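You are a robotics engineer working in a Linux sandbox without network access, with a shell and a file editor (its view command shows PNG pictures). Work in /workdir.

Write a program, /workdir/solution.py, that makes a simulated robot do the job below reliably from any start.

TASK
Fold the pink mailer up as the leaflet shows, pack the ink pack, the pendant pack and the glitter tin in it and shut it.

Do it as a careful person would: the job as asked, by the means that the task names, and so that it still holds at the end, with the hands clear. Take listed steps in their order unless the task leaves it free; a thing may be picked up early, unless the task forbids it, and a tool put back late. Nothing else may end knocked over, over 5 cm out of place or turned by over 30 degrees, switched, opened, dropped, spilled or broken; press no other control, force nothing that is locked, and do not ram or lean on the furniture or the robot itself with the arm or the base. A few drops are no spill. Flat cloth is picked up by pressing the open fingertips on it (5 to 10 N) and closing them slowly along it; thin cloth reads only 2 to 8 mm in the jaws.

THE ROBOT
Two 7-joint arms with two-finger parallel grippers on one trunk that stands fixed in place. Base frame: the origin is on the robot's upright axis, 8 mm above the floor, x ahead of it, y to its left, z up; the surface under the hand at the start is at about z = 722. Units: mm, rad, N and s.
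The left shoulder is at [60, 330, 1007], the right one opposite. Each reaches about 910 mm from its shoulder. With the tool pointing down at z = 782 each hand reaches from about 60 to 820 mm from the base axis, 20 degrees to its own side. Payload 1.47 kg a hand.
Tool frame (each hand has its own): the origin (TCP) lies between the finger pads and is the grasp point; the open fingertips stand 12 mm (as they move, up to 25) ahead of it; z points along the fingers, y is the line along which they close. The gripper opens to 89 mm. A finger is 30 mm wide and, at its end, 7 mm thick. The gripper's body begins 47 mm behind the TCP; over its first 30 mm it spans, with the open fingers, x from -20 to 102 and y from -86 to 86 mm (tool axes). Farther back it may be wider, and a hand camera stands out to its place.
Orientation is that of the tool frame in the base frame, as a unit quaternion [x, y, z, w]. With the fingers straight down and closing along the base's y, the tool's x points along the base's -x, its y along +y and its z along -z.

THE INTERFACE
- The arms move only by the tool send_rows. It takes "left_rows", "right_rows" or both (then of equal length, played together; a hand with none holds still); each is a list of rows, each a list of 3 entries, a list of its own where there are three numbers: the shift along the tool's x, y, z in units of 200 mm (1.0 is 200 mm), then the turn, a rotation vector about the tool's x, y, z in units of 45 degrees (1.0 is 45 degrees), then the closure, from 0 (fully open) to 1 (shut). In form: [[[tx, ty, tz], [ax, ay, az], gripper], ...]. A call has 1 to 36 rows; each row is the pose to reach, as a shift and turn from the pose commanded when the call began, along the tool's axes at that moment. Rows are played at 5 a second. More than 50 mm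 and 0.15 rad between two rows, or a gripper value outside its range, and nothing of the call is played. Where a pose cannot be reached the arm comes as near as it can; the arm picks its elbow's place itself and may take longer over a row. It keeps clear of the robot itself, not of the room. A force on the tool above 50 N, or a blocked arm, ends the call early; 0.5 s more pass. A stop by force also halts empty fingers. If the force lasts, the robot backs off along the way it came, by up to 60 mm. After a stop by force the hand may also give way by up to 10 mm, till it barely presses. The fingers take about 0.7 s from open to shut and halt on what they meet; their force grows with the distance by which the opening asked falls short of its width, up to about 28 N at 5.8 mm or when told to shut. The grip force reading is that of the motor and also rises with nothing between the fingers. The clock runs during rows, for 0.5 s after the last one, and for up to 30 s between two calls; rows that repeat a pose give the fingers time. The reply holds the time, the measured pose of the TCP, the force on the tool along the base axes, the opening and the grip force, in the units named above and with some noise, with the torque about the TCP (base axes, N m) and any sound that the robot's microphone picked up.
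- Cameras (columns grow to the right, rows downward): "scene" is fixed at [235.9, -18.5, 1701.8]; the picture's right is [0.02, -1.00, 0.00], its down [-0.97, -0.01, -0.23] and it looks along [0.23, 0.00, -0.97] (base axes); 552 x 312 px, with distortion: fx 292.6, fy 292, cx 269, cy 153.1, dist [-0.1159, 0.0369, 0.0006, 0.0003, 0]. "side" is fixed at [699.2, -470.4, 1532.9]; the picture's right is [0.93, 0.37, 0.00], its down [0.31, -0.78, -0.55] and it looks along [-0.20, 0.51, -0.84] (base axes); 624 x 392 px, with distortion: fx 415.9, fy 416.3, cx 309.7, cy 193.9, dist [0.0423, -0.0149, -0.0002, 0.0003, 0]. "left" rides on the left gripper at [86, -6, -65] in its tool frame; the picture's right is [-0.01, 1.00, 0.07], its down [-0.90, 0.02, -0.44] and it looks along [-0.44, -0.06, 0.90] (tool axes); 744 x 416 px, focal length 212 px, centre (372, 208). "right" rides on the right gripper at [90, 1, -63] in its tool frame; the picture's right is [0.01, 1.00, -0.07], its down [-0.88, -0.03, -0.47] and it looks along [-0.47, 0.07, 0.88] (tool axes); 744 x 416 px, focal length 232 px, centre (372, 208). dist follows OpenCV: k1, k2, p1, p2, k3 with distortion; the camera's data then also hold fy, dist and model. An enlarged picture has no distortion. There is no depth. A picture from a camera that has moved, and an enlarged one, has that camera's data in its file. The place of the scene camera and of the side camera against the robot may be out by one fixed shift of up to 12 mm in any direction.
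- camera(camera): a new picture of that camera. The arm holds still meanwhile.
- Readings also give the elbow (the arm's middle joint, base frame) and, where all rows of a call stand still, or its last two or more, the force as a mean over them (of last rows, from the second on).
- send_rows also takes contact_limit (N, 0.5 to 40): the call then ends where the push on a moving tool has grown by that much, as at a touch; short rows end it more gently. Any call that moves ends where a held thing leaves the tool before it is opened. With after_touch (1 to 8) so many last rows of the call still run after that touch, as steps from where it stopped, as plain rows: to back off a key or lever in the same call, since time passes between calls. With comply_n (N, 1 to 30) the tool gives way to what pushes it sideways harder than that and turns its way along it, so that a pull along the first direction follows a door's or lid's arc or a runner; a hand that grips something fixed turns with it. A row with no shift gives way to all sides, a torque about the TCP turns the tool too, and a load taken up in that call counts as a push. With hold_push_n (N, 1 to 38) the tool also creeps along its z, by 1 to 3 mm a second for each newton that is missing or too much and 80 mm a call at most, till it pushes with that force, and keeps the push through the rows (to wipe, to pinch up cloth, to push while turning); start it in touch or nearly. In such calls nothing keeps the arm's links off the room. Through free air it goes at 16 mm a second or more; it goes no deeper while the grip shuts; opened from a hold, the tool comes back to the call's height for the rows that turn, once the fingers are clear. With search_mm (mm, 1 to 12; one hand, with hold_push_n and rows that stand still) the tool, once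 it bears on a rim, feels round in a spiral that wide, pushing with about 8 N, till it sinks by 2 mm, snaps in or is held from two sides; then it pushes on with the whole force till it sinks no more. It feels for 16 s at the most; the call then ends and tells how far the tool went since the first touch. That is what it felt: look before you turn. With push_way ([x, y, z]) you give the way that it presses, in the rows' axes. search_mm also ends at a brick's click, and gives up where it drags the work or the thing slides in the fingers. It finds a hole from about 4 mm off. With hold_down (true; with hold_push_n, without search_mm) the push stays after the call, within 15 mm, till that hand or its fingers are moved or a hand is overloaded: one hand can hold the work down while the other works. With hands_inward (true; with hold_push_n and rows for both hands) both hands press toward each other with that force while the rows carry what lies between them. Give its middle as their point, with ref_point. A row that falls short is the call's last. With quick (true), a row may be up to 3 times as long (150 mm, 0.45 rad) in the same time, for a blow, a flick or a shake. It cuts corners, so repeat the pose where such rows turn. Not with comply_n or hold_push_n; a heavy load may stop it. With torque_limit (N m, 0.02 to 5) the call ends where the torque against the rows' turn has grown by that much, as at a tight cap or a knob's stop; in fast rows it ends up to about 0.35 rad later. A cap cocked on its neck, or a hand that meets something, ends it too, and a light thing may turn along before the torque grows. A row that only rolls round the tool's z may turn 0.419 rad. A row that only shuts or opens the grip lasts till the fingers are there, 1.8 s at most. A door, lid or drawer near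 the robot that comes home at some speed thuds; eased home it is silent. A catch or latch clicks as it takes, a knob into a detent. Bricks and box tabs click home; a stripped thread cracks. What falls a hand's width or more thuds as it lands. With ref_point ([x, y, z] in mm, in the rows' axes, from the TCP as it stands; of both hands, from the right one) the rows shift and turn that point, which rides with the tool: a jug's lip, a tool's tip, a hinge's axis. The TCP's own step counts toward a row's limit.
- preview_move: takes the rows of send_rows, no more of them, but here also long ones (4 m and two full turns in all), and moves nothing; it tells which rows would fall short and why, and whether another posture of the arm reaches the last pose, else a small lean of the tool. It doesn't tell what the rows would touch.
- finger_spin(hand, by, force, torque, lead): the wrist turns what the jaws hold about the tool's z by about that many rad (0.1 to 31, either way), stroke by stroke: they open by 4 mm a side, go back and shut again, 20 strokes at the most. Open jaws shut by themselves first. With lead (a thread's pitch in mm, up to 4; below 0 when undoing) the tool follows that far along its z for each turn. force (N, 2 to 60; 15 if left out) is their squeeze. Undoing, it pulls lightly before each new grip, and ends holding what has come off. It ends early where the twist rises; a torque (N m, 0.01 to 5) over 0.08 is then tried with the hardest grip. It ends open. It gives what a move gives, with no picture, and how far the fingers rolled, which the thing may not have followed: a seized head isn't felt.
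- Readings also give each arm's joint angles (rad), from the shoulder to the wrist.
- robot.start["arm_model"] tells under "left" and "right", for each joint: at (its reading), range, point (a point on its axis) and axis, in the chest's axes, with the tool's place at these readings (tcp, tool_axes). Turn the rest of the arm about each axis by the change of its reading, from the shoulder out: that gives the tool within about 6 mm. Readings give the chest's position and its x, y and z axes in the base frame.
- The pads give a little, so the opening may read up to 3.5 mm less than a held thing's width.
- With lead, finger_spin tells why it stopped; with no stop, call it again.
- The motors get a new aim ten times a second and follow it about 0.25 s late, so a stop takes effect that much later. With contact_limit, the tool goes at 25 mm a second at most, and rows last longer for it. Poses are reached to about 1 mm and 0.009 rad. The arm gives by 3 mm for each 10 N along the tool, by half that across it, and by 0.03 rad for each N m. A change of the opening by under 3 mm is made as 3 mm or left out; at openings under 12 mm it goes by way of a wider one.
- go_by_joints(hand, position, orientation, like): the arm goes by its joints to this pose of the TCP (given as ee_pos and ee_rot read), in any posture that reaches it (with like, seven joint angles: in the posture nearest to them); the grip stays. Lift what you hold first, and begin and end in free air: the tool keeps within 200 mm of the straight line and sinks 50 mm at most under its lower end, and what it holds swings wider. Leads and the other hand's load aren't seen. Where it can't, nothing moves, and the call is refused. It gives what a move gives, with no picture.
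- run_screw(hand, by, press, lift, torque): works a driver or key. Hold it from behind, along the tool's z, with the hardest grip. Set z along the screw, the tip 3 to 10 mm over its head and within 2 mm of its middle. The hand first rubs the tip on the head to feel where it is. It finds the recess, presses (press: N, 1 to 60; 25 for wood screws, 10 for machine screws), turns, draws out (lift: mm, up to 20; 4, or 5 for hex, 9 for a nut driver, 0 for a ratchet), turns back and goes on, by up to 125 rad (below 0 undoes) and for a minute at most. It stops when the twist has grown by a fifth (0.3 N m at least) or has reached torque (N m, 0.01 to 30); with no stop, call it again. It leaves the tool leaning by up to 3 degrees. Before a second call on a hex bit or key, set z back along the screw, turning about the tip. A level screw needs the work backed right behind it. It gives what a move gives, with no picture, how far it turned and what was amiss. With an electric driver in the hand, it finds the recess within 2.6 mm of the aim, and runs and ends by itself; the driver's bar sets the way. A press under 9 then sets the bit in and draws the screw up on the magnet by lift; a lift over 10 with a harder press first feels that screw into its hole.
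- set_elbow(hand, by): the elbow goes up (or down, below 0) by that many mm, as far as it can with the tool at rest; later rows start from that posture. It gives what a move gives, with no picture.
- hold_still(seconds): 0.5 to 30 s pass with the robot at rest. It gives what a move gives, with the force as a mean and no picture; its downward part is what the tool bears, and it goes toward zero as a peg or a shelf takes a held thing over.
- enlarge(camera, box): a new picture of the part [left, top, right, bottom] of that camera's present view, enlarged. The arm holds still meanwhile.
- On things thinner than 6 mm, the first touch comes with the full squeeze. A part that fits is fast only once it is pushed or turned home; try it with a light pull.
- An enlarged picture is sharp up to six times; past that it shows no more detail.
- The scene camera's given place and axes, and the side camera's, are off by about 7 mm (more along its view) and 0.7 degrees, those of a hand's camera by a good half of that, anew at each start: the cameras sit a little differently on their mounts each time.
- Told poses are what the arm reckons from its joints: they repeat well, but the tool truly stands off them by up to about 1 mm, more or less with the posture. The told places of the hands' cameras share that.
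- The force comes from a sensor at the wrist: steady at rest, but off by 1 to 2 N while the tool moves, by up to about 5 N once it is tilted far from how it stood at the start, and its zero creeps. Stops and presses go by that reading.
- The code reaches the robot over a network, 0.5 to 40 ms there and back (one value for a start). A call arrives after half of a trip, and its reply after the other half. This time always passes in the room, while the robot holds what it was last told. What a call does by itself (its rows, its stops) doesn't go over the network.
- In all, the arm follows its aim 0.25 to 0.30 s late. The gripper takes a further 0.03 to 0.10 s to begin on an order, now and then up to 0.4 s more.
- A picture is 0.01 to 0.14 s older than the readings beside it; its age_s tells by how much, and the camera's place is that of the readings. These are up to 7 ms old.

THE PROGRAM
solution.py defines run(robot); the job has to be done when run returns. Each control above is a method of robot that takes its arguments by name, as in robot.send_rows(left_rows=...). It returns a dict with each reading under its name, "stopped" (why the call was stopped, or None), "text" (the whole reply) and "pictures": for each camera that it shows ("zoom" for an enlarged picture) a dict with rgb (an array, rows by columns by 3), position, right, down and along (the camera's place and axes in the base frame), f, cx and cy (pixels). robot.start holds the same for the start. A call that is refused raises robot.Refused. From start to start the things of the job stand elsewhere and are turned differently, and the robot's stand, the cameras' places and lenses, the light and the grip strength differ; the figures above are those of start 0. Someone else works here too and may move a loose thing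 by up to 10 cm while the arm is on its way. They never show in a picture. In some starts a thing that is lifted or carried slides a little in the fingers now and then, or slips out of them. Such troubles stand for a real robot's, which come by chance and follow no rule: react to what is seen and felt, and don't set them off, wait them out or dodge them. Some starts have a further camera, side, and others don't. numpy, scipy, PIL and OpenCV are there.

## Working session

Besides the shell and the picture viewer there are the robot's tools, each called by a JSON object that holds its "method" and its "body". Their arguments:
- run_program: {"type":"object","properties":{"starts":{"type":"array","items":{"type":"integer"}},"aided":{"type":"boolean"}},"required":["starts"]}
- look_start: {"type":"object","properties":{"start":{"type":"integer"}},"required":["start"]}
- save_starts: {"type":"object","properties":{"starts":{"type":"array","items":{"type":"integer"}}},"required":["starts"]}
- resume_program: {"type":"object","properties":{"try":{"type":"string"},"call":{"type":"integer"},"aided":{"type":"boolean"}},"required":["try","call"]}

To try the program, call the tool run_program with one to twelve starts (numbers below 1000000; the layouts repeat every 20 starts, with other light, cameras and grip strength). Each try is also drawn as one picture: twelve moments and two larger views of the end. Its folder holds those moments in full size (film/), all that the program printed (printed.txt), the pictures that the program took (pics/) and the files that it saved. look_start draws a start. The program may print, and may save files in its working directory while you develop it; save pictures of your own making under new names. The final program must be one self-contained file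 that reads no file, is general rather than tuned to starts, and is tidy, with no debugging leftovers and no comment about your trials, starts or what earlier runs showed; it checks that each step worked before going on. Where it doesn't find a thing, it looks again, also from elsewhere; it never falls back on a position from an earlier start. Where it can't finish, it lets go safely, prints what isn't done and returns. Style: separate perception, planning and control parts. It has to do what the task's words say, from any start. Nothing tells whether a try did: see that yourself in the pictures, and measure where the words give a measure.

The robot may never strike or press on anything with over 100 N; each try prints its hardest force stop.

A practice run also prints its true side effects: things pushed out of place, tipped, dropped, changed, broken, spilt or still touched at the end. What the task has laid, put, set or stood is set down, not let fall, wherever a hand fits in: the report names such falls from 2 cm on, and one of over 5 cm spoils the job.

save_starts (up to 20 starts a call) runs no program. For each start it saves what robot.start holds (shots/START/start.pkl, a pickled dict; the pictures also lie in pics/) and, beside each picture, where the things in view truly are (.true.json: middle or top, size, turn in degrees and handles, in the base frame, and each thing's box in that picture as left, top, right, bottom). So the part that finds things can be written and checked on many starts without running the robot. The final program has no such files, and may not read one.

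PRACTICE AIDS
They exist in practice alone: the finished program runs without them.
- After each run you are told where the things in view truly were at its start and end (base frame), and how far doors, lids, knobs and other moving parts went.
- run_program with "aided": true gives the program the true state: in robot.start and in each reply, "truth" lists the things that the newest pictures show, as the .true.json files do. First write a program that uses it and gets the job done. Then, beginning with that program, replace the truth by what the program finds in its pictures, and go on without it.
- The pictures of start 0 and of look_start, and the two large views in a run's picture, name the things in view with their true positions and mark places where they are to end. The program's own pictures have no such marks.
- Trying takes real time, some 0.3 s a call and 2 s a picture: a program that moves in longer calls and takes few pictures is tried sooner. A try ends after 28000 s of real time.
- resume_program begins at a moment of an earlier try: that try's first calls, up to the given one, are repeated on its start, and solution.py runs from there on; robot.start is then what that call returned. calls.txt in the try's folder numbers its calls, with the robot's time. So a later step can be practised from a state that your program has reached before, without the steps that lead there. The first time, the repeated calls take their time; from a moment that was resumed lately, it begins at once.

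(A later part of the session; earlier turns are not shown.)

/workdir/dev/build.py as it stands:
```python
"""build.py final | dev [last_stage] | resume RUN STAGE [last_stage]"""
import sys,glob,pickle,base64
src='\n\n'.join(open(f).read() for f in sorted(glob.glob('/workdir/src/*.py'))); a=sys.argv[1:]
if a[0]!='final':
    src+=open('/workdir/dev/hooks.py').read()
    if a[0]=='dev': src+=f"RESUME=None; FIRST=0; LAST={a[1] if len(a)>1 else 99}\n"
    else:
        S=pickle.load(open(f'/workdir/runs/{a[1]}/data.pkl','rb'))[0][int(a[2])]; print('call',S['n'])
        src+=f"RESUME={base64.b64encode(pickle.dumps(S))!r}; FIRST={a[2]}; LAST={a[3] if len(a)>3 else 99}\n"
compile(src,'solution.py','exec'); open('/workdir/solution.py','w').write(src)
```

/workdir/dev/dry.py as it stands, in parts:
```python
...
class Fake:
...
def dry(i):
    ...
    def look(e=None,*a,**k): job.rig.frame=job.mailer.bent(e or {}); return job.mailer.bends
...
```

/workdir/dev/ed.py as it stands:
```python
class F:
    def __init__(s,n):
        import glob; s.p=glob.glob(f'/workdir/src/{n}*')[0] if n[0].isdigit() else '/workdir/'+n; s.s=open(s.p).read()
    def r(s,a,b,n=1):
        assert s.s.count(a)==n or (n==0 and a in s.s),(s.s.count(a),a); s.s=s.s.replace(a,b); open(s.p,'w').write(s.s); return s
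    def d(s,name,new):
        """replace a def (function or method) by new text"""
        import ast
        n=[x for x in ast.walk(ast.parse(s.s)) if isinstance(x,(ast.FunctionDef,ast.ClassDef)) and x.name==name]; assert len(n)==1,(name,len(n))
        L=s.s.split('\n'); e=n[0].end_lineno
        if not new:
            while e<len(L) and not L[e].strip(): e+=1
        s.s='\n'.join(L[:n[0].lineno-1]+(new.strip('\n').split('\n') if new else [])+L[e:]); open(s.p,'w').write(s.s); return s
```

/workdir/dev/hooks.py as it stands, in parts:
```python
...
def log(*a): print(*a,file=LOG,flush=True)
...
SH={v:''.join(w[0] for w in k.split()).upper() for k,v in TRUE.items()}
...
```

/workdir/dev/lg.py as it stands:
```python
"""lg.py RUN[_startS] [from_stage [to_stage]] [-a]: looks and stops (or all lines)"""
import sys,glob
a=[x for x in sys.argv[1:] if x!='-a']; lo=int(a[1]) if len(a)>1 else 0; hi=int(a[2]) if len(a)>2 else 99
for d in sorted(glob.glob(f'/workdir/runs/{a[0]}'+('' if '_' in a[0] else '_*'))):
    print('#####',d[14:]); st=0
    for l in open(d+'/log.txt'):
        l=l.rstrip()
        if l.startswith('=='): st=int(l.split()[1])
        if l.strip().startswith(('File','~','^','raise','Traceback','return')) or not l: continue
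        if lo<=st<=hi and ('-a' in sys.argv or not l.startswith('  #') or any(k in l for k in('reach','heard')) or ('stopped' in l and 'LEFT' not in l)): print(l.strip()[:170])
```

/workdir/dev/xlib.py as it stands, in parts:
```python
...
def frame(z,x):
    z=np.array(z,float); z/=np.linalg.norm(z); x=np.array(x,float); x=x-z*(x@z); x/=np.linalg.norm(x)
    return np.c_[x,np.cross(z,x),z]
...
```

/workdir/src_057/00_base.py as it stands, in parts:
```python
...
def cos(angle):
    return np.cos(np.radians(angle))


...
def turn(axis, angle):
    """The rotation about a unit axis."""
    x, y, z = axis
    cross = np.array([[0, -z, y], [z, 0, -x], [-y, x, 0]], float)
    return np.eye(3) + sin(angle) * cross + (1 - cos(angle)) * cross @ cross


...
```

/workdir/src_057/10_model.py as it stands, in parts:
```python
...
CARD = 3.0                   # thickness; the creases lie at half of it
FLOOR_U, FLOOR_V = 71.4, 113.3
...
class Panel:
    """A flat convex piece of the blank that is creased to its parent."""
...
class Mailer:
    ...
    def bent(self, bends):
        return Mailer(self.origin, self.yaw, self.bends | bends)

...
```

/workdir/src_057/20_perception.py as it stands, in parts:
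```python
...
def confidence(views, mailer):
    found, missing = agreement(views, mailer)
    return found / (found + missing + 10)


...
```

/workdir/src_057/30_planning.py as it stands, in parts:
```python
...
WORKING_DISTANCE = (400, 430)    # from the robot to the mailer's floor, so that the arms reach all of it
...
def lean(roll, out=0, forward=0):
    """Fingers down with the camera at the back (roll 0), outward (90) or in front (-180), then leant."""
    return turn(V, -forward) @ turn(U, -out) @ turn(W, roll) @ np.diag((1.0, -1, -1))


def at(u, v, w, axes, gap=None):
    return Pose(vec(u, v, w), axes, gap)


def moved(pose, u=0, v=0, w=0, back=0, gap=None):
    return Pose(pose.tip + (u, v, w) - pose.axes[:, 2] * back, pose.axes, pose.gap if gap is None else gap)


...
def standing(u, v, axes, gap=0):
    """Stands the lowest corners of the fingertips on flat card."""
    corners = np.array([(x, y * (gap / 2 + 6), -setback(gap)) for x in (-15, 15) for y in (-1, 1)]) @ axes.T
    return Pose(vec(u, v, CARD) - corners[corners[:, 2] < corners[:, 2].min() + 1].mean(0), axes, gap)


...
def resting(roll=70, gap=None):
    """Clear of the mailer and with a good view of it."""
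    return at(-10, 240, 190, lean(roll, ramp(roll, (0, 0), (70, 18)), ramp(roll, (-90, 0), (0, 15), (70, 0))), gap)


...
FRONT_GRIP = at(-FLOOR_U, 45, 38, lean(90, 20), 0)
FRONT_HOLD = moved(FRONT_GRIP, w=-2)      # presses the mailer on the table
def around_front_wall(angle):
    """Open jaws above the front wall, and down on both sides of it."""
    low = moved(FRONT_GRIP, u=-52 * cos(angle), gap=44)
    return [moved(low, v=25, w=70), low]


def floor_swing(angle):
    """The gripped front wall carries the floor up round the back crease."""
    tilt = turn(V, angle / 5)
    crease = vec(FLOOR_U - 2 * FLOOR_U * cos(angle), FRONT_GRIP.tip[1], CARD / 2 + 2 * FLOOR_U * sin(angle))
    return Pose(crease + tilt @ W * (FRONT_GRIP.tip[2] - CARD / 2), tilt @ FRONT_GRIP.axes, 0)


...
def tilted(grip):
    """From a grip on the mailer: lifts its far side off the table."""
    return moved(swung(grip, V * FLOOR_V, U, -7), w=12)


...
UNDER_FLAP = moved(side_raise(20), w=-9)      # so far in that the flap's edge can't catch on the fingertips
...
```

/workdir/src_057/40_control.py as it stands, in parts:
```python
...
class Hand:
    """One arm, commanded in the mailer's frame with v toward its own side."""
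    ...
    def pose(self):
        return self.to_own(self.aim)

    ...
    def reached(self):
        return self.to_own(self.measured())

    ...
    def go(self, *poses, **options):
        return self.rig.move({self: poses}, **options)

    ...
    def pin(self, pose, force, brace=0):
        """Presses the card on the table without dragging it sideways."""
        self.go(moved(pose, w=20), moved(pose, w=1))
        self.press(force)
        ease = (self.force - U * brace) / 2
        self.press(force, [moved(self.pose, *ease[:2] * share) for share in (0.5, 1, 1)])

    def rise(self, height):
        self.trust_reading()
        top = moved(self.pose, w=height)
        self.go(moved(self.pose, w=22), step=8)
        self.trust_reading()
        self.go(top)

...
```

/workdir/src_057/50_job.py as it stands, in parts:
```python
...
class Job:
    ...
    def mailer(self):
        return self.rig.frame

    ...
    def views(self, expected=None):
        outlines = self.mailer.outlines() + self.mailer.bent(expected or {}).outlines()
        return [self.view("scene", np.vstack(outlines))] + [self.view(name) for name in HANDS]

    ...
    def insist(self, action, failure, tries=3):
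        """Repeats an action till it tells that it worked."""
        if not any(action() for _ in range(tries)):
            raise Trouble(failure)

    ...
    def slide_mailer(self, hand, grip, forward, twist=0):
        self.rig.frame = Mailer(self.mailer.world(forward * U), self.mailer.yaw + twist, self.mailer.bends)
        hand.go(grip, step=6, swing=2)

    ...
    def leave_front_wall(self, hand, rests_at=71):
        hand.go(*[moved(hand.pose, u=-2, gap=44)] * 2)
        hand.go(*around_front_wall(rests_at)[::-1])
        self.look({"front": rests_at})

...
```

{"method": "run_program", "body": {"starts": [301], "aided": true}}

```text
start 301: the program ran to its end; ended at 118 s after 91 calls; force stops 0; side effects: none; picture: runs/058_start301/film.png
truly, at the start (base frame, mm): pink mailer middle [401.0, -6.0, 729.0], turned -96.0 degrees; ink pack middle [584.0, -274.0, 737.0], turned 99.0 degrees; pink mailer inside top [405.0, -6.0, 731.0], turned -96.0 degrees; pendant pack middle [732.0, 191.0, 736.0], turned 12.0 degrees; glitter tin middle [573.0, 238.0, 736.0], turned -98.0 degrees; pink mailer right back ear middle [489.0, -159.0, 729.0], turned to 0.0 degrees (shut 90.0, open 0.0); pink mailer right lid wing middle [597.0, -156.0, 729.0], turned to 0.0 degrees (shut 90.0, open 0.0); pink mailer right outer wall middle [385.0, -153.0, 729.0], turned to 0.0 degrees (shut 90.0, open 0.0); pink mailer right wall top middle [381.0, -190.0, 729.0], turned to 0.0 degrees (shut 90.0, open 0.0); pink mailer back wall middle [506.0, -17.0, 729.0], turned to -0.0 degrees (shut 90.0, open 0.0); pink mailer lid middle [609.0, -28.0, 729.0], turned to -0.0 degrees (shut 90.0, open 0.0); pink mailer right inner wall middle [377.0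, -226.0, 729.0], turned to 0.0 degrees (shut 90.0, open 0.0); pink mailer left inner wall middle [424.0, 214.0, 729.0], turned to 0.0 degrees (shut 90.0, open 0.0); pink mailer left wall top middle [420.0, 178.0, 729.0], turned to 0.0 degrees (shut 90.0, open 0.0); pink mailer left outer wall middle [417.0, 141.0, 729.0], turned to 0.0 degrees (shut 90.0, open 0.0); pink mailer tuck flap middle [709.0, -39.0, 729.0], turned to -0.0 degrees (shut 90.0, open 0.0)
truly, at the end (base frame, mm): pink mailer middle [403.0, -6.0, 730.0], turned -97.0 degrees; ink pack middle [584.0, -274.0, 737.0], turned 99.0 degrees; pink mailer inside top [407.0, -6.0, 731.0], turned -97.0 degrees; pendant pack middle [732.0, 191.0, 736.0], turned 12.0 degrees; glitter tin middle [573.0, 238.0, 736.0], turned -98.0 degrees; pink mailer left front ear middle [336.0, 145.0, 760.0], turned to -1.8 degrees (shut 90.0, open 0.0); pink mailer front wall middle [320.0, 4.0, 761.0], turned to 70.1 degrees (shut 90.0, open 0.0); pink mailer left outer wall middle [420.0, 141.0, 730.0], turned to 0.5 degrees (shut 90.0, open 0.0); pink mailer left wall top middle [424.0, 178.0, 730.0], turned to 0.0 degrees (shut 90.0, open 0.0); pink mailer right inner wall middle [378.0, -226.0, 730.0], turned to -0.0 degrees (shut 90.0, open 0.0); pink mailer left inner wall middle [428.0, 214.0, 730.0], turned to -0.0 degrees (shut 90.0, open 0.0); pink mailer right wall top middle [382.0, -190.0, 730.0], turned to -0.0 degrees (shut 90.0, open 0.0); pink mailer right front ear middle [304.0, -138.0, 760.0], turned to -1.8 degrees (shut 90.0, open 0.0); pink mailer left back ear middle [519.0, 124.0, 744.0], turned to 0.1 degrees (shut 90.0, open 0.0); pink mailer right outer wall middle [386.0, -152.0, 730.0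], turned to 0.3 degrees (shut 90.0, open 0.0); pink mailer back wall middle [504.0, -17.0, 745.0], turned to 26.2 degrees (shut 90.0, open 0.0)
truly, parts that move: pink mailer right back ear turns from 90 (shut) to 0 (open) degrees: 0 at the start, 0 to 0.1 on the way, 0.1 at the end; pink mailer right lid wing turns from 90 (shut) to 0 (open) degrees: 0 at the start, 0 to 0.1 on the way, 0.1 at the end; pink mailer right outer wall turns from 90 (shut) to 0 (open) degrees: 0 at the start, 0 to 1.1 on the way, 0.3 at the end; pink mailer right wall top turns from 90 (shut) to 0 (open) degrees: 0 at the start, 0 to 0 on the way, -0 at the end; pink mailer back wall turns from 90 (shut) to 0 (open) degrees: -0 at the start, -0 to 40.5 on the way, 26.2 at the end; pink mailer lid turns from 90 (shut) to 0 (open) degrees: -0 at the start, -0 to 0.5 on the way, 0.5 at the end; pink mailer right inner wall turns from 90 (shut) to 0 (open) degrees: 0 at the start, 0 to 0 on the way, -0 at the end; pink mailer left inner wall turns from 90 (shut) to 0 (open) degrees: 0 at the start, 0 to 0 on the way, -0 at the end
```

```bash
cd /workdir; python3 dev/lg.py 058_start301 2 2 -a; sed -n 66,91p runs/058_start301/calls.txt | tr '\n' ';'; cat > solution.py <<'EOF'
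def run(robot):
    print(robot.start["stopped"]); print("\n".join(l for l in robot.start["text"].split("\n") if not any(k in l for k in ("chest","elbow","joint","_rot")))[:1200])
    robot.camera(camera="left"); robot.camera(camera="right"); robot.camera(camera="scene")
EOF
python3 - <<'EOF'
from PIL import Image
import glob
d='/workdir/runs/057_start301/pics/'
fs=sorted(glob.glob(d+'*_zoom.png'))[-6:]; print(fs)
W=Image.new('RGB',(1800,760))
for i,f in enumerate(fs):
    im=Image.open(f); im.thumbnail((600,380)); W.paste(im,(600*(i%3),380*(i//3)))
W.save('/workdir/v/a.png')
EOF
```

```text
##### 058_start301
== 2 creasing the back wall call 66 t=92.3 first=right
#67 pin r 102,46,10 F -0,-0,-0
#68 pin r 104,46,8 e 1.3,0.4,-2.6 F -8,5,26
#69 pin r 104,46,8 e 4.1,-2.5,0.1 F -1,0,24
#72 LOOK pin c0.83 399,-7,727 -6.2 err -0.4,-1.0 -0.2
#73 grip_front_wall l -88,45,38 F 0,0,0 gap 44.5 oF -3,1,28
#74 grip_front_wall l -72,45,37 F -2,-1,2 gap 2.9 oF -2,1,28
#77 LOOK grip_front_wall c0.79 399,-7,727 -6.2 err -0.5,-1.2 -0.2 FW=90/90
#78 crease_back_wall l -32,45,131 e 0.7,0.5,1.7 F 3,-2,-3 gap 3.2 oF -3,1,28
#79 crease_back_wall r 102,52,13 e -5.7,2.8,-16.6 F -0,0,-0
#80 crease_back_wall r 108,49,39 F 0,0,-0
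#81 crease_back_wall r -10,240,190 F 0,-1,-0
#82 crease_back_wall l -71,45,40 e 0.9,-0.1,2.2 F -1,1,7 gap 2.9
#85 LOOK crease_back_wall c0.78 402,-7,727 -6.0 err 0.7,-0.9 0.0 BW=27/26
#86 slide_mailer l -72,44,40 e -0.5,-0.5,2.2 F -2,1,7 gap 2.9
#87 leave_front_wall l -73,45,38 F 0,-0,0 gap 44.1
#88 leave_front_wall l -88,70,108 F 0,0,0 gap 44.1
#91 LOOK leave_front_wall c0.79 403,-7,727 -6.3 err 0.1,-0.6 0.7 FW=70/70
66 92.3 s send_rows;67 95.3 s send_rows;68 96.5 s send_rows;69 97.6 s send_rows;70 97.6 s enlarge;71 97.7 s enlarge;72 97.7 s enlarge;73 100.0 s send_rows;74 101.6 s send_rows;75 101.6 s enlarge;76 101.6 s enlarge;77 101.7 s enlarge;78 107.2 s send_rows;79 108.3 s send_rows;80 109.2 s send_rows;81 112.2 s send_rows;82 114.6 s send_rows;83 114.6 s enlarge;84 114.6 s enlarge;85 114.7 s enlarge;86 115.8 s send_rows;87 116.7 s send_rows;88 117.9 s send_rows;89 117.9 s enlarge;90 117.9 s enlarge;91 117.9 s enlarge;['/workdir/runs/057_start301/pics/090_zoom.png', '/workdir/runs/057_start301/pics/091_zoom.png', '/workdir/runs/057_start301/pics/092_zoom.png', '/workdir/runs/057_start301/pics/101_zoom.png', '/workdir/runs/057_start301/pics/102_zoom.png', '/workdir/runs/057_start301/pics/103_zoom.png']
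```

{"method": "resume_program", "body": {"try": "057_start301", "call": 78}}

```text
start 301: the program ran to its end; ended at 100 s after 3 calls; force stops 0; side effects: gift mailer back is still touched; picture: runs/059_start301/film.png
truly, at the start (base frame, mm): pink mailer middle [401.0, -6.0, 729.0], turned -96.0 degrees; ink pack middle [584.0, -274.0, 737.0], turned 99.0 degrees; pink mailer inside top [405.0, -6.0, 731.0], turned -96.0 degrees; pendant pack middle [732.0, 191.0, 736.0], turned 12.0 degrees; glitter tin middle [573.0, 238.0, 736.0], turned -98.0 degrees; pink mailer right back ear middle [489.0, -159.0, 729.0], turned to 0.0 degrees (shut 90.0, open 0.0); pink mailer right lid wing middle [597.0, -156.0, 729.0], turned to 0.0 degrees (shut 90.0, open 0.0); pink mailer right outer wall middle [385.0, -153.0, 729.0], turned to 0.0 degrees (shut 90.0, open 0.0); pink mailer right wall top middle [381.0, -190.0, 729.0], turned to 0.0 degrees (shut 90.0, open 0.0); pink mailer back wall middle [506.0, -17.0, 729.0], turned to -0.0 degrees (shut 90.0, open 0.0); pink mailer lid middle [609.0, -28.0, 729.0], turned to -0.0 degrees (shut 90.0, open 0.0); pink mailer right inner wall middle [377.0, -226.0, 729.0], turned to 0.0 degrees (shut 90.0, open 0.0); pink mailer left inner wall middle [424.0, 214.0, 729.0], turned to 0.0 degrees (shut 90.0, open 0.0); pink mailer left wall top middle [420.0, 178.0, 729.0], turned to 0.0 degrees (shut 90.0, open 0.0); pink mailer left outer wall middle [417.0, 141.0, 729.0], turned to 0.0 degrees (shut 90.0, open 0.0); pink mailer tuck flap middle [709.0, -39.0, 729.0], turned to -0.0 degrees (shut 90.0, open 0.0)
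truly, at the end (base frame, mm): pink mailer middle [399.0, -6.0, 730.0], turned -96.0 degrees; ink pack middle [584.0, -274.0, 737.0], turned 99.0 degrees; pink mailer inside top [403.0, -7.0, 731.0], turned -96.0 degrees; pendant pack middle [732.0, 191.0, 736.0], turned 12.0 degrees; glitter tin middle [573.0, 238.0, 736.0], turned -98.0 degrees; pink mailer back wall middle [504.0, -18.0, 729.0], turned to 0.0 degrees (shut 90.0, open 0.0); pink mailer right back ear middle [488.0, -159.0, 730.0], turned to 0.1 degrees (shut 90.0, open 0.0); pink mailer lid middle [608.0, -29.0, 730.0], turned to 0.1 degrees (shut 90.0, open 0.0); pink mailer right lid wing middle [596.0, -156.0, 730.0], turned to 0.1 degrees (shut 90.0, open 0.0); pink mailer front wall middle [317.0, 2.0, 762.0], turned to 71.3 degrees (shut 90.0, open 0.0); pink mailer right outer wall middle [383.0, -153.0, 730.0], turned to 0.1 degrees (shut 90.0, open 0.0); pink mailer left front ear middle [332.0, 144.0, 760.0], turned to -2.9 degrees (shut 90.0, open 0.0); pink mailer right wall top middle [379.0, -190.0, 730.0], turned to -0.0 degrees (shut 90.0, open 0.0); pink mailer left outer wall middle [415.0, 140.0, 730.0], turned to 0.0 degrees (shut 90.0, open 0.0); pink mailer left wall top middle [419.0, 177.0, 730.0], turned to -0.0 degrees (shut 90.0, open 0.0); pink mailer right inner wall middle [375.0, -227.0, 730.0], turned to -0.0 degrees (shut 90.0, open 0.0)
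truly, parts that move: pink mailer right back ear turns from 90 (shut) to 0 (open) degrees: 0 at the start, 0 to 0.1 on the way, 0.1 at the end; pink mailer right lid wing turns from 90 (shut) to 0 (open) degrees: 0 at the start, 0 to 0.1 on the way, 0.1 at the end; pink mailer right outer wall turns from 90 (shut) to 0 (open) degrees: 0 at the start, 0 to 0.1 on the way, 0.1 at the end; pink mailer right wall top turns from 90 (shut) to 0 (open) degrees: 0 at the start, 0 to 0 on the way, -0 at the end; pink mailer back wall turns from 90 (shut) to 0 (open) degrees: -0 at the start, -0 to -0 on the way, 0 at the end; pink mailer lid turns from 90 (shut) to 0 (open) degrees: -0 at the start, -0 to 0.1 on the way, 0.1 at the end; pink mailer right inner wall turns from 90 (shut) to 0 (open) degrees: 0 at the start, 0 to 0 on the way, -0 at the end; pink mailer left inner wall turns from 90 (shut) to 0 (open) degrees: 0 at the start, 0 to 0 on the way, -0 at the end
stopped in row 8 (left hand): the held thing left the tool; the commanded pose is now the measured one
time_s: 99.7
left_ee_pos: [365.7, 49.2, 869.8]
left_wrist_force: [0.4, -0.3, 0.3]
left_torque: [0.06, 0.03, -0.05]
left_finger_gap: 0.0
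left_grip_force: 21.0
right_ee_pos: [505.0, -75.6, 757.7]
right_wrist_force: [-1.2, -0.1, 27.4]
right_still pressing with: 28
right_torque: [-0.13, 0.18, 0.03]
right_finger_gap: 0.0
right_grip_force: 21.7
stopped in row 8 (left hand): the held thing left the tool; the commanded pose is now the measured one
```

View /workdir/v/a.png

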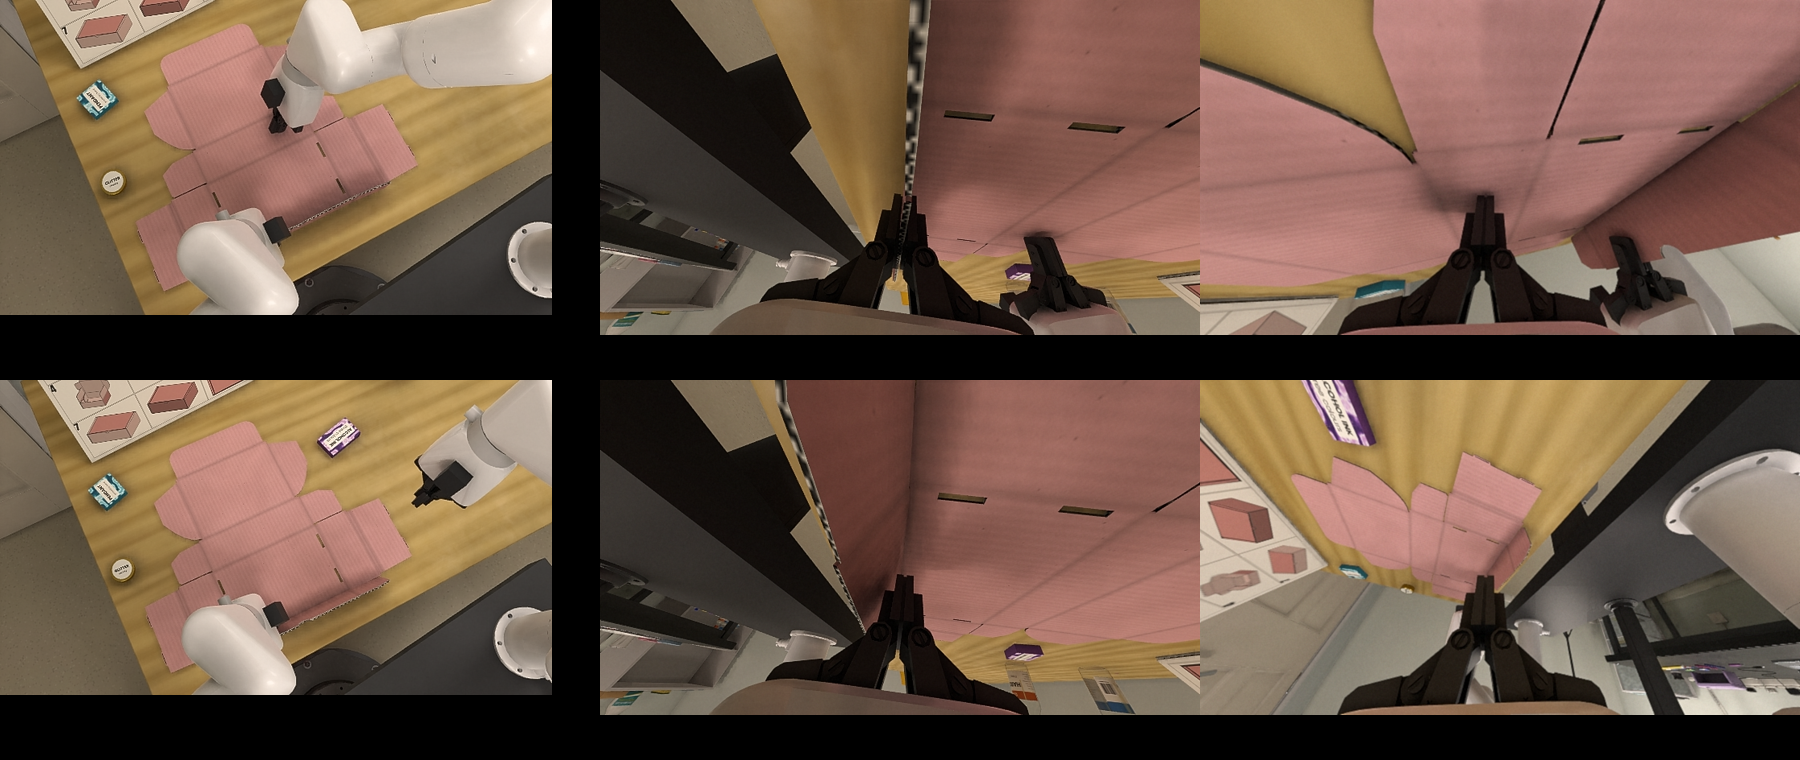

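```bash
cd /workdir; python3 dev/build.py final
for d in runs/04[3-9]_* runs/05[1-6]_*; do [ -f $d/log.txt ] && echo "$(basename $d) finds=$(grep -c 'LOOK find_things' $d/log.txt) LEFT: $(grep LEFT $d/log.txt | awk '{print $2}' | sort | uniq -c | tr -s ' \n' ' ')"; done | grep -v "finds=0" | cut -c1-170; python3 dev/lg.py 056_start66 4 5 -a | grep -v fold_ | head -50
```

```text
043_start10 finds=7 LEFT:  1 bend_flap 1 lift_front_edge 1 raise_front_wall 
043_start2 finds=6 LEFT:  1 bend_flap 1 raise_front_wall 
043_start4 finds=6 LEFT:  1 bend_flap 1 shut_lid 
043_start5 finds=6 LEFT:  1 bend_flap 1 raise_front_wall 
043_start6 finds=6 LEFT:  1 lock_first_side 1 raise_front_wall 1 shut_lid 
043_start7 finds=6 LEFT:  1 raise_front_wall 
043_start8 finds=7 LEFT:  1 lift_front_edge 1 lock_first_side 1 raise_front_wall 2 shut_lid 
043_start9 finds=6 LEFT:  2 finish_roll 1 lift_front_edge 1 raise_front_wall 2 shut_lid 
044_start5 finds=3 LEFT: 
045_start5 finds=3 LEFT: 
046_start41 finds=7 LEFT:  1 bend_flap 1 raise_front_wall 
046_start43 finds=6 LEFT:  1 raise_front_wall 
046_start45 finds=6 LEFT:  1 lift_front_edge 1 raise_front_wall 2 shut_lid 
046_start51 finds=6 LEFT:  1 bend_flap 1 raise_front_wall 
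046_start53 finds=6 LEFT:  1 lock_first_side 1 raise_front_wall 1 shut_lid 
046_start55 finds=7 LEFT:  1 bend_flap 1 lock_first_side 1 raise_front_wall 1 shut_lid 
046_start56 finds=3 LEFT:  1 raise_front_wall 
046_start57 finds=6 LEFT:  1 bend_flap 1 lock_first_side 1 raise_front_wall 1 shut_lid 
046_start59 finds=6 LEFT:  1 shut_lid 
049_start132 finds=6 LEFT:  2 bend_flap 1 lock_first_side 1 shut_lid 
049_start54 finds=6 LEFT:  1 bend_flap 1 lift_front_edge 2 shut_lid 
049_start56 finds=6 LEFT:  1 bend_flap 1 raise_front_wall 1 shut_lid 
051_start58 finds=6 LEFT:  1 bend_flap 1 lock_first_side 2 shut_lid 
051_start60 finds=7 LEFT:  1 bend_flap 1 shut_lid 1 start_roll 
051_start61 finds=6 LEFT:  1 shut_lid 
051_start62 finds=6 LEFT:  1 shut_lid 
051_start63 finds=6 LEFT:  1 bend_flap 
051_start64 finds=7 LEFT:  1 raise_front_wall 1 shut_lid 
051_start65 finds=7 LEFT:  1 lift_front_edge 1 raise_front_wall 2 shut_lid 
056_start66 finds=6 LEFT:  1 bend_flap 1 shut_lid 
056_start67 finds=6 LEFT:  1 raise_front_wall 1 shut_lid 
056_start68 finds=6 LEFT:  1 lock_first_side 1 raise_front_wall 1 shut_lid 
056_start69 finds=8 LEFT:  1 lock_first_side 1 pick_up 2 shut_lid 
056_start70 finds=6 LEFT:  1 lift_front_edge 1 lock_first_side 1 raise_front_wall 1 shut_lid 
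056_start71 finds=6 LEFT:  1 bend_flap 1 lift_front_edge 1 raise_front_wall 
056_start72 finds=6 LEFT:  1 lock_first_side 1 shut_lid 
056_start73 finds=6 LEFT:  1 lock_first_side 1 raise_front_wall 
056_start74 finds=6 LEFT:  1 raise_front_wall 1 shut_lid 
056_start75 finds=6 LEFT:  1 lock_first_side 2 shut_lid 
056_start76 finds=6 LEFT:  1 bend_flap 1 shut_lid 
056_start77 finds=6 LEFT:  1 lock_first_side 1 raise_front_wall 1 shut_lid 
##### 056_start66
== 4 folding the ears in call 105 t=144.4 first=right
#106 grip_front_wall l -90,45,38 F -0,0,0 gap 43.2
#107 grip_front_wall l -70,44,39 e 0.9,-0.8,3.0 F -3,1,11 gap 2.9
#110 LOOK grip_front_wall c0.88 404,67,735 1.2 err 0.3,1.0 0.2 FW=90/90 BW=65/66
#125 leave_front_wall l -75,44,36 F 0,0,-0 gap 43.9
#126 leave_front_wall l -88,70,108 F 0,0,0 gap 43.9
#129 LOOK leave_front_wall c0.90 405,68,735 1.1 err 0.7,1.4 0.1 FW=71/70 BW=60
#131 grip_front_wall r -89,45,38 F -0,0,-1 gap 43.9
#132 grip_front_wall r -70,45,38 e 1.0,0.3,1.8 F -1,0,5 gap 2.9
#135 LOOK grip_front_wall c0.82 407,68,735 1.2 err 0.7,2.1 0.2 FW=90/90 BW=59/58
== 5 raising the side walls call 149 t=202.4 first=right
#150 crease_side l 15,295,90 F 0,-0,0
#151 crease_side r -71,51,55 F -1,0,-0 gap 2.9
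#152 crease_side l 9,244,11 F -0,0,0
#153 crease_side r -71,45,37 F -1,1,3 gap 2.9
#153 crease_side l 9,243,20 F -0,1,-1
#154 crease_side l -20,106,114 F 0,1,0
#155 crease_side l -10,240,191 F 0,-0,0
#158 LOOK crease_side c0.87 407,64,735 1.5 err 1.0,1.5 0.5 BW=59/58 LOW=42/40
#159 raise_side_walls l -59,170,140 F 0,0,0
#160 leave_front_wall r -75,43,36 F -0,0,-0 gap 43.9
#161 leave_front_wall r -88,70,107 F -0,0,-0 gap 43.9
#164 LOOK leave_front_wall c0.83 407,64,735 1.8 err 0.5,1.0 -0.2 FW=72/71 BW=59
#165 raise_side_walls r -10,238,191 e -0.2,-1.7,0.5 F -0,0,-0 gap 43.9
#166 grip_front_wall l -88,44,38 F 0,-0,0 gap 43.6
#167 grip_front_wall l -72,46,39 e -0.1,0.7,3.1 F -3,1,9 gap 2.9
#170 LOOK grip_front_wall c0.86 408,66,735 1.8 err 1.0,1.3 -0.2 FW=90/90 BW=59/58
#171 crease_side r 14,295,89 F -0,0,-0 oF -3,1,10
#172 crease_side l -72,50,56 F -0,0,0 gap 2.9
#173 crease_side r 9,243,11 F 0,2,-0
#174 crease_side l -71,45,39 e 0.3,-0.2,3.1 F -1,1,9 gap 2.9
#174 crease_side r 10,243,20 F -0,1,-1 oF -1,1,9
#175 crease_side r -21,106,114 F 1,2,-1 oF -2,3,7
#176 crease_side r -10,240,190 F -0,0,-1 oF -1,1,6
#179 LOOK crease_side c0.84 409,68,735 2.1 err 0.4,0.4 0.1 BW=61/59 ROW=41/41
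```

```bash
cd /workdir; cat dev/dry.py
```

```text
"""Kinematic dry run of the job: catches code errors, hand-hand/table/panel contacts of the non-finger parts and joint limits."""
from lib import *
import lib,coll,kin,inspect
class Fake:
    class Refused(Exception): pass
    def __init__(s,st):
        s.start=st; s.r={k:v for k,v in st.items()}; s.t=0; s.n=0; s.rows=[]
    def go_by_joints(s,hand,position,orientation,**k): s.r=dict(s.r,**{hand+'_ee_pos':position,hand+'_ee_rot':orientation}); return s.r
    def hold_still(s,**k): pass
    def send_rows(s,left_rows=None,right_rows=None,**k):
        s.n+=1; base={h:(vec(*s.r[h+'_ee_pos']),Rotation.from_quat(s.r[h+'_ee_rot']).as_matrix()) for h in HANDS}; s.t+=.5+.2*len(left_rows or right_rows)
        fr=[f for f in inspect.stack(0) if f.filename.endswith('50_job.py') and f.function!='both'][0]; s.r=dict(s.r,stopped=None,text='')
        for i in range(len(left_rows or right_rows)):
            for h,rows in(('left',left_rows),('right',right_rows)):
                if rows:
                    p,R=base[h]; p1=p+R@rows[i][0]*200; R1=Rotation.from_matrix(R)*Rotation.from_rotvec(vec(*rows[i][1])*45,degrees=True)
                    assert np.linalg.norm(p1-s.r[h+'_ee_pos'])<50 and (Rotation.from_quat(s.r[h+'_ee_rot']).inv()*R1).magnitude()<.15
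                    s.r[h+'_ee_pos'],s.r[h+'_ee_rot'],s.r[h+'_finger_gap']=p1,R1.as_quat(),max(89*(1-rows[i][2]),s.thick or {'grip_side_wall':9,'pinch_side_wall':9,'attempt':3}.get(fr.function,0))
                    s.job.rig.readings=s.r; s.rows.append((f'{fr.function}:{fr.lineno}',h,{n:x.measured() for n,x in s.job.rig.hands.items()},s.job.mailer))
                    if 'contact_limit' in k and s.job.rig.hands[h].reached.tip[2]<=3: s.r['stopped']=f'row {i+1}'; return s.r
        return s.r
REAL=lib.learn_colours
def dry(i):
    custom=None; SV=type('V',(),dict(clutter=lambda s,p:0))()
    if isinstance(i,str) and ',' in i: custom=vec(*map(float,i.split(','))); i=3
    i=int(i); _,st,O,yaw=LAY[i]; M0=Mailer(O,yaw)
    if custom is not None: O,yaw=vec(*custom[:2],O[2]),custom[2]
    f=Fake(st); f.thick=0; job=f.job=Job(f); M=Mailer(O,yaw)
    T={t['name']:t for g in glob.glob(f'/workdir/shots/{i}/pics/*.true.json') for t in json.load(open(g))['things']}
    if custom is None: vs=shot(i)[1]; REAL(vs,M); SV=vs[0]
    for t in THINGS: T[t.name]['centre']=M.world(M0.local(vec(*T[t.name]['centre'])))
    job.view=lambda *a:SV; lib.sweep_for_mailer=lambda *a:(1,M); lib.learn_colours=lambda *a:0; lib.calibrate=lambda *a:M; lib.confidence=lambda *a:1
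    lib.spot_thing=lambda v,t,mid,reach,*a:Sighting(1,mid if reach==40 else vec(*T[t.name]['centre'][:2],O[2]),T[t.name]['yaw'])
    def look(e=None,*a,**k): job.rig.frame=job.mailer.bent(e or {}); return job.mailer.bends
    job.look=look; pk=job.pack
    def pack(t,*a): f.thick=t.width; pk(t,*a); f.thick=0; T[t.name]['centre']=O
    job.pack=pack; job.is_packed=lambda *a:True
    for k,(n,fn) in enumerate(job.stages()): fn()
    return f
LAY=list(kin.layouts())
if sys.argv[1]=='c':
    f=dry(int(sys.argv[2])); print(f.n,'calls',f.t,'s',f.job.first.name); out={}
    for w,h,P,m in f.rows:
        wp=lambda p:(m.local(p.tip),m.axes.T@p.axes,1-p.gap/89)
        ang={''.join(x[0] for x in k.replace('outer','o w').replace('ledge','w t').replace('inner','i w').replace('wing','l w').split()).upper():v for k,v in m.bends.items() if ' ' in k}|dict(FW=m.bends['front'],BW=m.bends['back'],L=m.bends['lid'],TF=m.bends['flap'])
        far=np.linalg.norm(P['left'].tip-P['right'].tip)>260
        for k,d in coll.near(wp(P[h]),ang,4,None if far else wp(P[OTHER[h]])).items():
            if not k.startswith(('tip','fing')) or 'other' in k: out.setdefault((w,h[0]),set()).add(k.replace('+','').replace('-',''))
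    for k,v in out.items(): print(*k,*sorted(v))
elif sys.argv[1]=='p':
    out={}
    for i in map(int,sys.argv[2:]):
        f=dry(i)
        for w,h,P,m in f.rows:
            p=P[h]; S=vec(60,330*SIDE[h],1007); c=p.tip-272*p.axes[:,2]; d=np.linalg.norm(c-S)
            pts=np.vstack([block_points(b) for b in hand_blocks(p.gap)[:6]])@p.axes.T+p.tip; low=pts[pts[:,2]<1060]
            b=np.linalg.norm((low-S)[:,:2],axis=1).min() if len(low) else 999
            e=p.axes.T@(S+vec(-30,50*SIDE[h],285)-c); q7=abs(np.degrees(np.arctan2(e[1],e[0])))
            tag=f"{i}{'F' if h==f.job.first.name else 'S'}"
            for k,v,lim in(('d',d,235),('b',b,160),('q',q7,22)):
                if v<lim: o=out.setdefault(w,{}); o[k,tag]=min(o.get((k,tag),999),v)
    for w,o in sorted(out.items(),key=lambda e:int(e[0].split(':')[1])): print(w,*[f'{k}{v:.0f}@{t}' for (k,t),v in sorted(o.items())])
elif sys.argv[1]=='a':
    from multiprocessing import Pool
    unit=lambda v:v/np.linalg.norm(v,axis=-1,keepdims=True); dot=lambda a,b:(a*b).sum(-1,keepdims=True)
    def arm(h,tips,R,sw):
        S=vec(60,330*SIDE[h],1007); z=R[:,:,2]; J=tips-272*z; Wc=J-76*unit((J-S)-dot(J-S,z)*z)
        for _ in range(8):
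            d=np.linalg.norm(Wc-S,axis=1,keepdims=True); n=(Wc-S)/d; dd=d.clip(60,648.9); a=(298**2-351.5**2+dd**2)/(2*dd); up=unit(W-n*n[:,2:]); o=np.cross(up,n)*SIDE[h]
            e=up*cos(sw)+o*sin(sw); E=S+n*a+e*np.sqrt((298**2-a**2).clip(0)); g=unit(Wc-E); k=unit(e-dot(e,g)*g); f=g*cos(12.7)-k*sin(12.7); x=unit(f-dot(f,z)*z); Wc=.5*Wc+.5*(J-76*x)
        q7=np.degrees(np.arctan2(dot(-x,R[:,:,1]),dot(-x,R[:,:,0])))[:,0]
        return dict(up=(S+0*E,E),fore=(Wc-343*f,Wc),l6=(Wc,J),l7=(J-z*40,tips-z*175),grip=(tips-z*175,tips-z*85),cam=(tips+R@(60,0,-115),tips+R@(100,0,-105))),d[:,0],abs(q7)
    def one(i):
        f=dry(i); out={}; t=np.linspace(0,1,12)[None,:,None]; hs=np.array([r[1] for r in f.rows])
        def note(k,vals,bad,lo=True):
            for j in np.flatnonzero(bad):
                key=(f.rows[j][0],k,f"{i}{'F' if hs[j]==f.job.first.name else 'S'}"); out[key]=(min if lo else max)(out.get(key,vals[j]),vals[j])
        for sw,lim in((0,95),(-30,65)):
            A={h:arm(h,np.array([r[2][h].tip for r in f.rows]),np.array([r[2][h].axes for r in f.rows]),sw) for h in HANDS}
            pts=[np.concatenate([a[:,None]+t*(b-a)[:,None] for a,b in A[h][0].values()],1).astype(np.float32) for h in HANDS]
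            dm=np.array([np.linalg.norm(a[:,None]-b,axis=-1).min() for a,b in zip(*pts)]); note('A' if sw==0 else 'a',dm,dm<lim)
            if sw==0:
                for h in HANDS: note('far',A[h][1],(hs==h)&(A[h][1]>635),False); note('near',A[h][1],(hs==h)&(A[h][1]<175)); note('q',A[h][2],(hs==h)&(A[h][2]<5))
        return out
    L=[x for a in sys.argv[2:] for x in (map(str,range(20)) if a=='all' else [a])]; res={}
    for o in Pool(4).map(one,L):
        for (w,k,t),v in o.items(): res.setdefault(w,{}).setdefault(k,[]).append((v*(-1 if k=='far' else 1),t))
    for w,o in sorted(res.items(),key=lambda e:int(e[0].split(':')[1])): print(w,*[k+' '+' '.join(f'{abs(v):.0f}@{t}' for v,t in sorted(vs)[:3])+(f' +{len(vs)-3}' if len(vs)>3 else '')+';' for k,vs in o.items()])
```

```bash
cd /workdir; grep -h "crease_side" runs/056_*/log.txt | grep -E " -?[0-9]+,24[0-9],1[0-3] " | awk '{for(i=1;i<=NF;i++) if($i=="F") print $(i+1)}' | tr '\n' ' '; echo
cat > /tmp/e.py <<'EOF'
exec(open('/workdir/dev/ed.py').read())
F('10').r('''"floor": Panel(None, (0, 0), W, rectangle''','''"floor": Panel(None, (FLOOR_U, 0), V, rectangle''')
F('20').r('''Sighting = namedtuple(''','''def find_fallen(views, mailer):
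    """A mailer that has slipped from the jaws lies on its floor or on its lid, with the other one aslant."""
    states = [mailer.bent({"floor": floor, "back": back, "front": 45})
              for back in steps(0, 45, 3) for floor in (0, back)]
    return max(states, key=lambda state: confidence(views, state))


Sighting = namedtuple(''')
F('30').d('around_front_wall','')
F('30').r('''def lid_sweep(angle):''','''def around_front_wall(angle, floor):
    """Open jaws above the front wall, and down on both sides of it."""
    low = moved(floor_swing(floor), u=-52 * cos(angle + floor * (1 - GRIP_TILT)), gap=44)
    return [moved(low, v=25, w=70), low]


def lid_sweep(angle):''')
F('30').r('''    tilt = turn(V, angle / 5)
''','''    tilt = turn(V, angle * GRIP_TILT)
''')
F('30').r('''FRONT_HOLD = moved(FRONT_GRIP, w=-2)      # presses the mailer on the table
''','''FRONT_HOLD = moved(FRONT_GRIP, w=-2)      # presses the mailer on the table
GRIP_TILT = 0.2                           # the share of the floor's swing by which the hand turns along
''')
F('40').r('''    @property
    def shoulder(self):''','''    @property
    def grips_card(self):
        return CARD / 2 < self.reached.gap < 2 * CARD

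    @property
    def shoulder(self):''')
F('40').r('''    def touch(self, pose, force):''','''    def carry(self, *poses, **options):
        """Moves gripped card; tells whether it has stayed in the jaws."""
        self.go(*poses, carrier=self, **options)
        return self.grips_card

    def touch(self, pose, force):''')
F('40').r('''remedies=4, **options):
        """Leads hands through equally many poses each; tells whether a touch ended that early."""''','''remedies=4, carrier=None, **options):
        """Leads hands through equally many poses each; tells whether a touch or a slip ended that early."""''')
F('40').r('''            if "held thing left" in stop:      # springy card does that; the steps check their grips
''','''            if carrier and not carrier.grips_card:
                return True
            if "held thing left" in stop:      # springy card does that; the steps check their grips
''')
F('50').d('grip_front_wall','''
    def grip_front_wall(self, hand):
        def attempt():
            floor = self.mailer.bends["floor"]
            grip = floor_swing(floor)
            hand.go(*around_front_wall(self.mailer.bends["front"], floor))
            hand.go(moved(grip, u=-1.5, gap=18), *[grip] * 3, moved(grip, w=-2))
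            self.look({"front": 90 - floor * (1 - GRIP_TILT)})
            if hand.grips_card and np.linalg.norm(hand.reached.tip - grip.tip) < 12:
                return True
            self.leave_front_wall(hand)
            return False
        self.insist(attempt, "the front wall could not be gripped")

    def regrip_front_wall(self, hand):
        """After a slip."""
        hand.go(moved(hand.pose, back=70), resting())
        self.rig.frame = find_fallen(self.views({"floor": 45, "back": 45}), self.mailer)
        self.look({"front": 70})
        self.grip_front_wall(hand)
''')
F('50').r('''around_front_wall(rests_at)[::-1]''','''around_front_wall(rests_at, self.mailer.bends["floor"])[::-1]''')
F('50').d('crease_back_wall','''
    def crease_back_wall(self):
        hand, helper = self.second, self.first

        def attempt():
            self.pin(helper, standing(108, 60, lean(90, 20, -12)), 28)
            if not hand.grips_card:
                self.grip_front_wall(hand)
            self.swing_floor(hand, 82)
            self.swing_floor(hand, 40)
            helper.rise(30)
            helper.go(at(120, 90, 100, helper.pose.axes), at(120, 250, 170, helper.pose.axes), resting())
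            self.swing_floor(hand, 0)
            return self.look({"back": 27})["back"] > 12
        self.insist(attempt, "the back wall does not take a crease", 2)
        distance = self.mailer.origin[0]
        self.slide_mailer(hand, FRONT_GRIP, np.clip(np.clip(distance, *WORKING_DISTANCE) - distance, -70, 25))
        self.leave_front_wall(hand)

    def swing_floor(self, hand, goal):
        def attempt():
            if not hand.grips_card:
                self.regrip_front_wall(hand)
            return hand.carry(*(floor_swing(angle) for angle in steps(self.mailer.bends["floor"], goal, 5)))
        self.insist(attempt, "the front wall keeps slipping from the jaws", 4)
        self.rig.frame = self.mailer.bent({"floor": goal, "back": goal, "front": 90 - goal * (1 - GRIP_TILT)})
''')
F('50').r('''            helper.go(tilted(FRONT_HOLD), step=5, swing=1.5)
            hand.go(moved(UNDER_FLAP, v=45), UNDER_FLAP)
''','''            if not helper.carry(tilted(FRONT_HOLD), step=5, swing=1.5):
                helper.go(moved(helper.pose, back=70))
                self.look({"front": 70})
                self.grip_front_wall(helper)
                return False
            hand.go(moved(UNDER_FLAP, v=45))
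            if hand.touch(UNDER_FLAP, 10):      # the mailer has sagged in the jaws
                hand.go(moved(UNDER_FLAP, v=45, w=10))
                helper.go(FRONT_HOLD, step=3, swing=1)
                self.look()
                return False
''')
EOF
python3 /tmp/e.py; awk 'length>120{print FILENAME": "FNR": "length}' src/*.py
python3 - <<'EOF'
exec(open('/workdir/dev/ed.py').read())
F('dev/dry.py').r("s.thick or {'grip_side_wall':9,'pinch_side_wall':9,'attempt':3}.get(fr.function,0))","s.thick or {'grip_side_wall':9,'pinch_side_wall':9,'attempt':3,'slide_mailer':3,'face_robot':3}.get(fr.function,0))")
EOF
cd dev; python3 dry.py c 3 | head -4; cd ..
# test-only: let go of the wall on purpose at a chosen swing angle, to exercise the recovery
cat > dev/letgo.py <<'EOF'
def _carry(self,*poses,_f=Hand.carry,**o):
    CARRY[0]+=1; k=CARRY[0]
    if k==1: CARRY.append(PLANS[int(np.argmin([abs(self.rig.frame.origin[1]-y) for y in YS]))]); log('PLAN',CARRY[1])
    if k in CARRY[1]:
        what=CARRY[1][k]
        if what=='sag':
            self.go(*poses,**o); self.go(*[moved(self.pose,gap=8)]*3); self.go(*[moved(self.pose,gap=0)]*4); log('SAGGED'); return self.grips_card
        if what=='out':
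            self.go(*poses,**o); self.go(*[moved(self.pose,gap=12)]*3); self.go(moved(self.pose,back=25)); self.go(*[moved(self.pose,gap=0)]*4); log('OUT'); return self.grips_card
        self.go(*poses[:what],**o); self.go(*[moved(self.pose,gap=30)]*3); self.go(moved(self.pose,back=40)); self.go(*[moved(self.pose,gap=0)]*4); log('LETGO'); return self.grips_card
    return _f(self,*poses,**o)
Hand.carry=_carry; CARRY=[0]
def _ff(views,m,_f=find_fallen):
    r=_f(views,m); log('FALLEN',r.bends['floor'],r.bends['back'],'%.2f'%confidence(views,r)); return r
find_fallen=_ff
SH['floor']='FL'
YS=[-6,29,-71,79]; PLANS=[{1:8,5:'sag'},{1:16,5:'out'},{2:3,7:'sag'},{3:2}]
EOF
python3 dev/build.py dev 6; cat dev/letgo.py >> solution.py
```

```text
-0,0,0 0,2,-0 1,1,-0 0,2,-1 0,1,0 1,1,0 0,-0,0 0,0,0 -0,0,0 0,2,2 -0,1,0 2,2,0 0,0,0 1,2,0 -1,2,-1 2,2,-0 1,-0,0 0,2,0 0,-0,-0 1,0,0 -0,1,-0 0,1,0 0,1,-0 0,1,-0 
252 calls 514.2 s left
attempt:172 r knuck:FW
attempt:214 r body:TF knuck:TF
attempt:201 l body:LLW knuck:BW knuck:L
```

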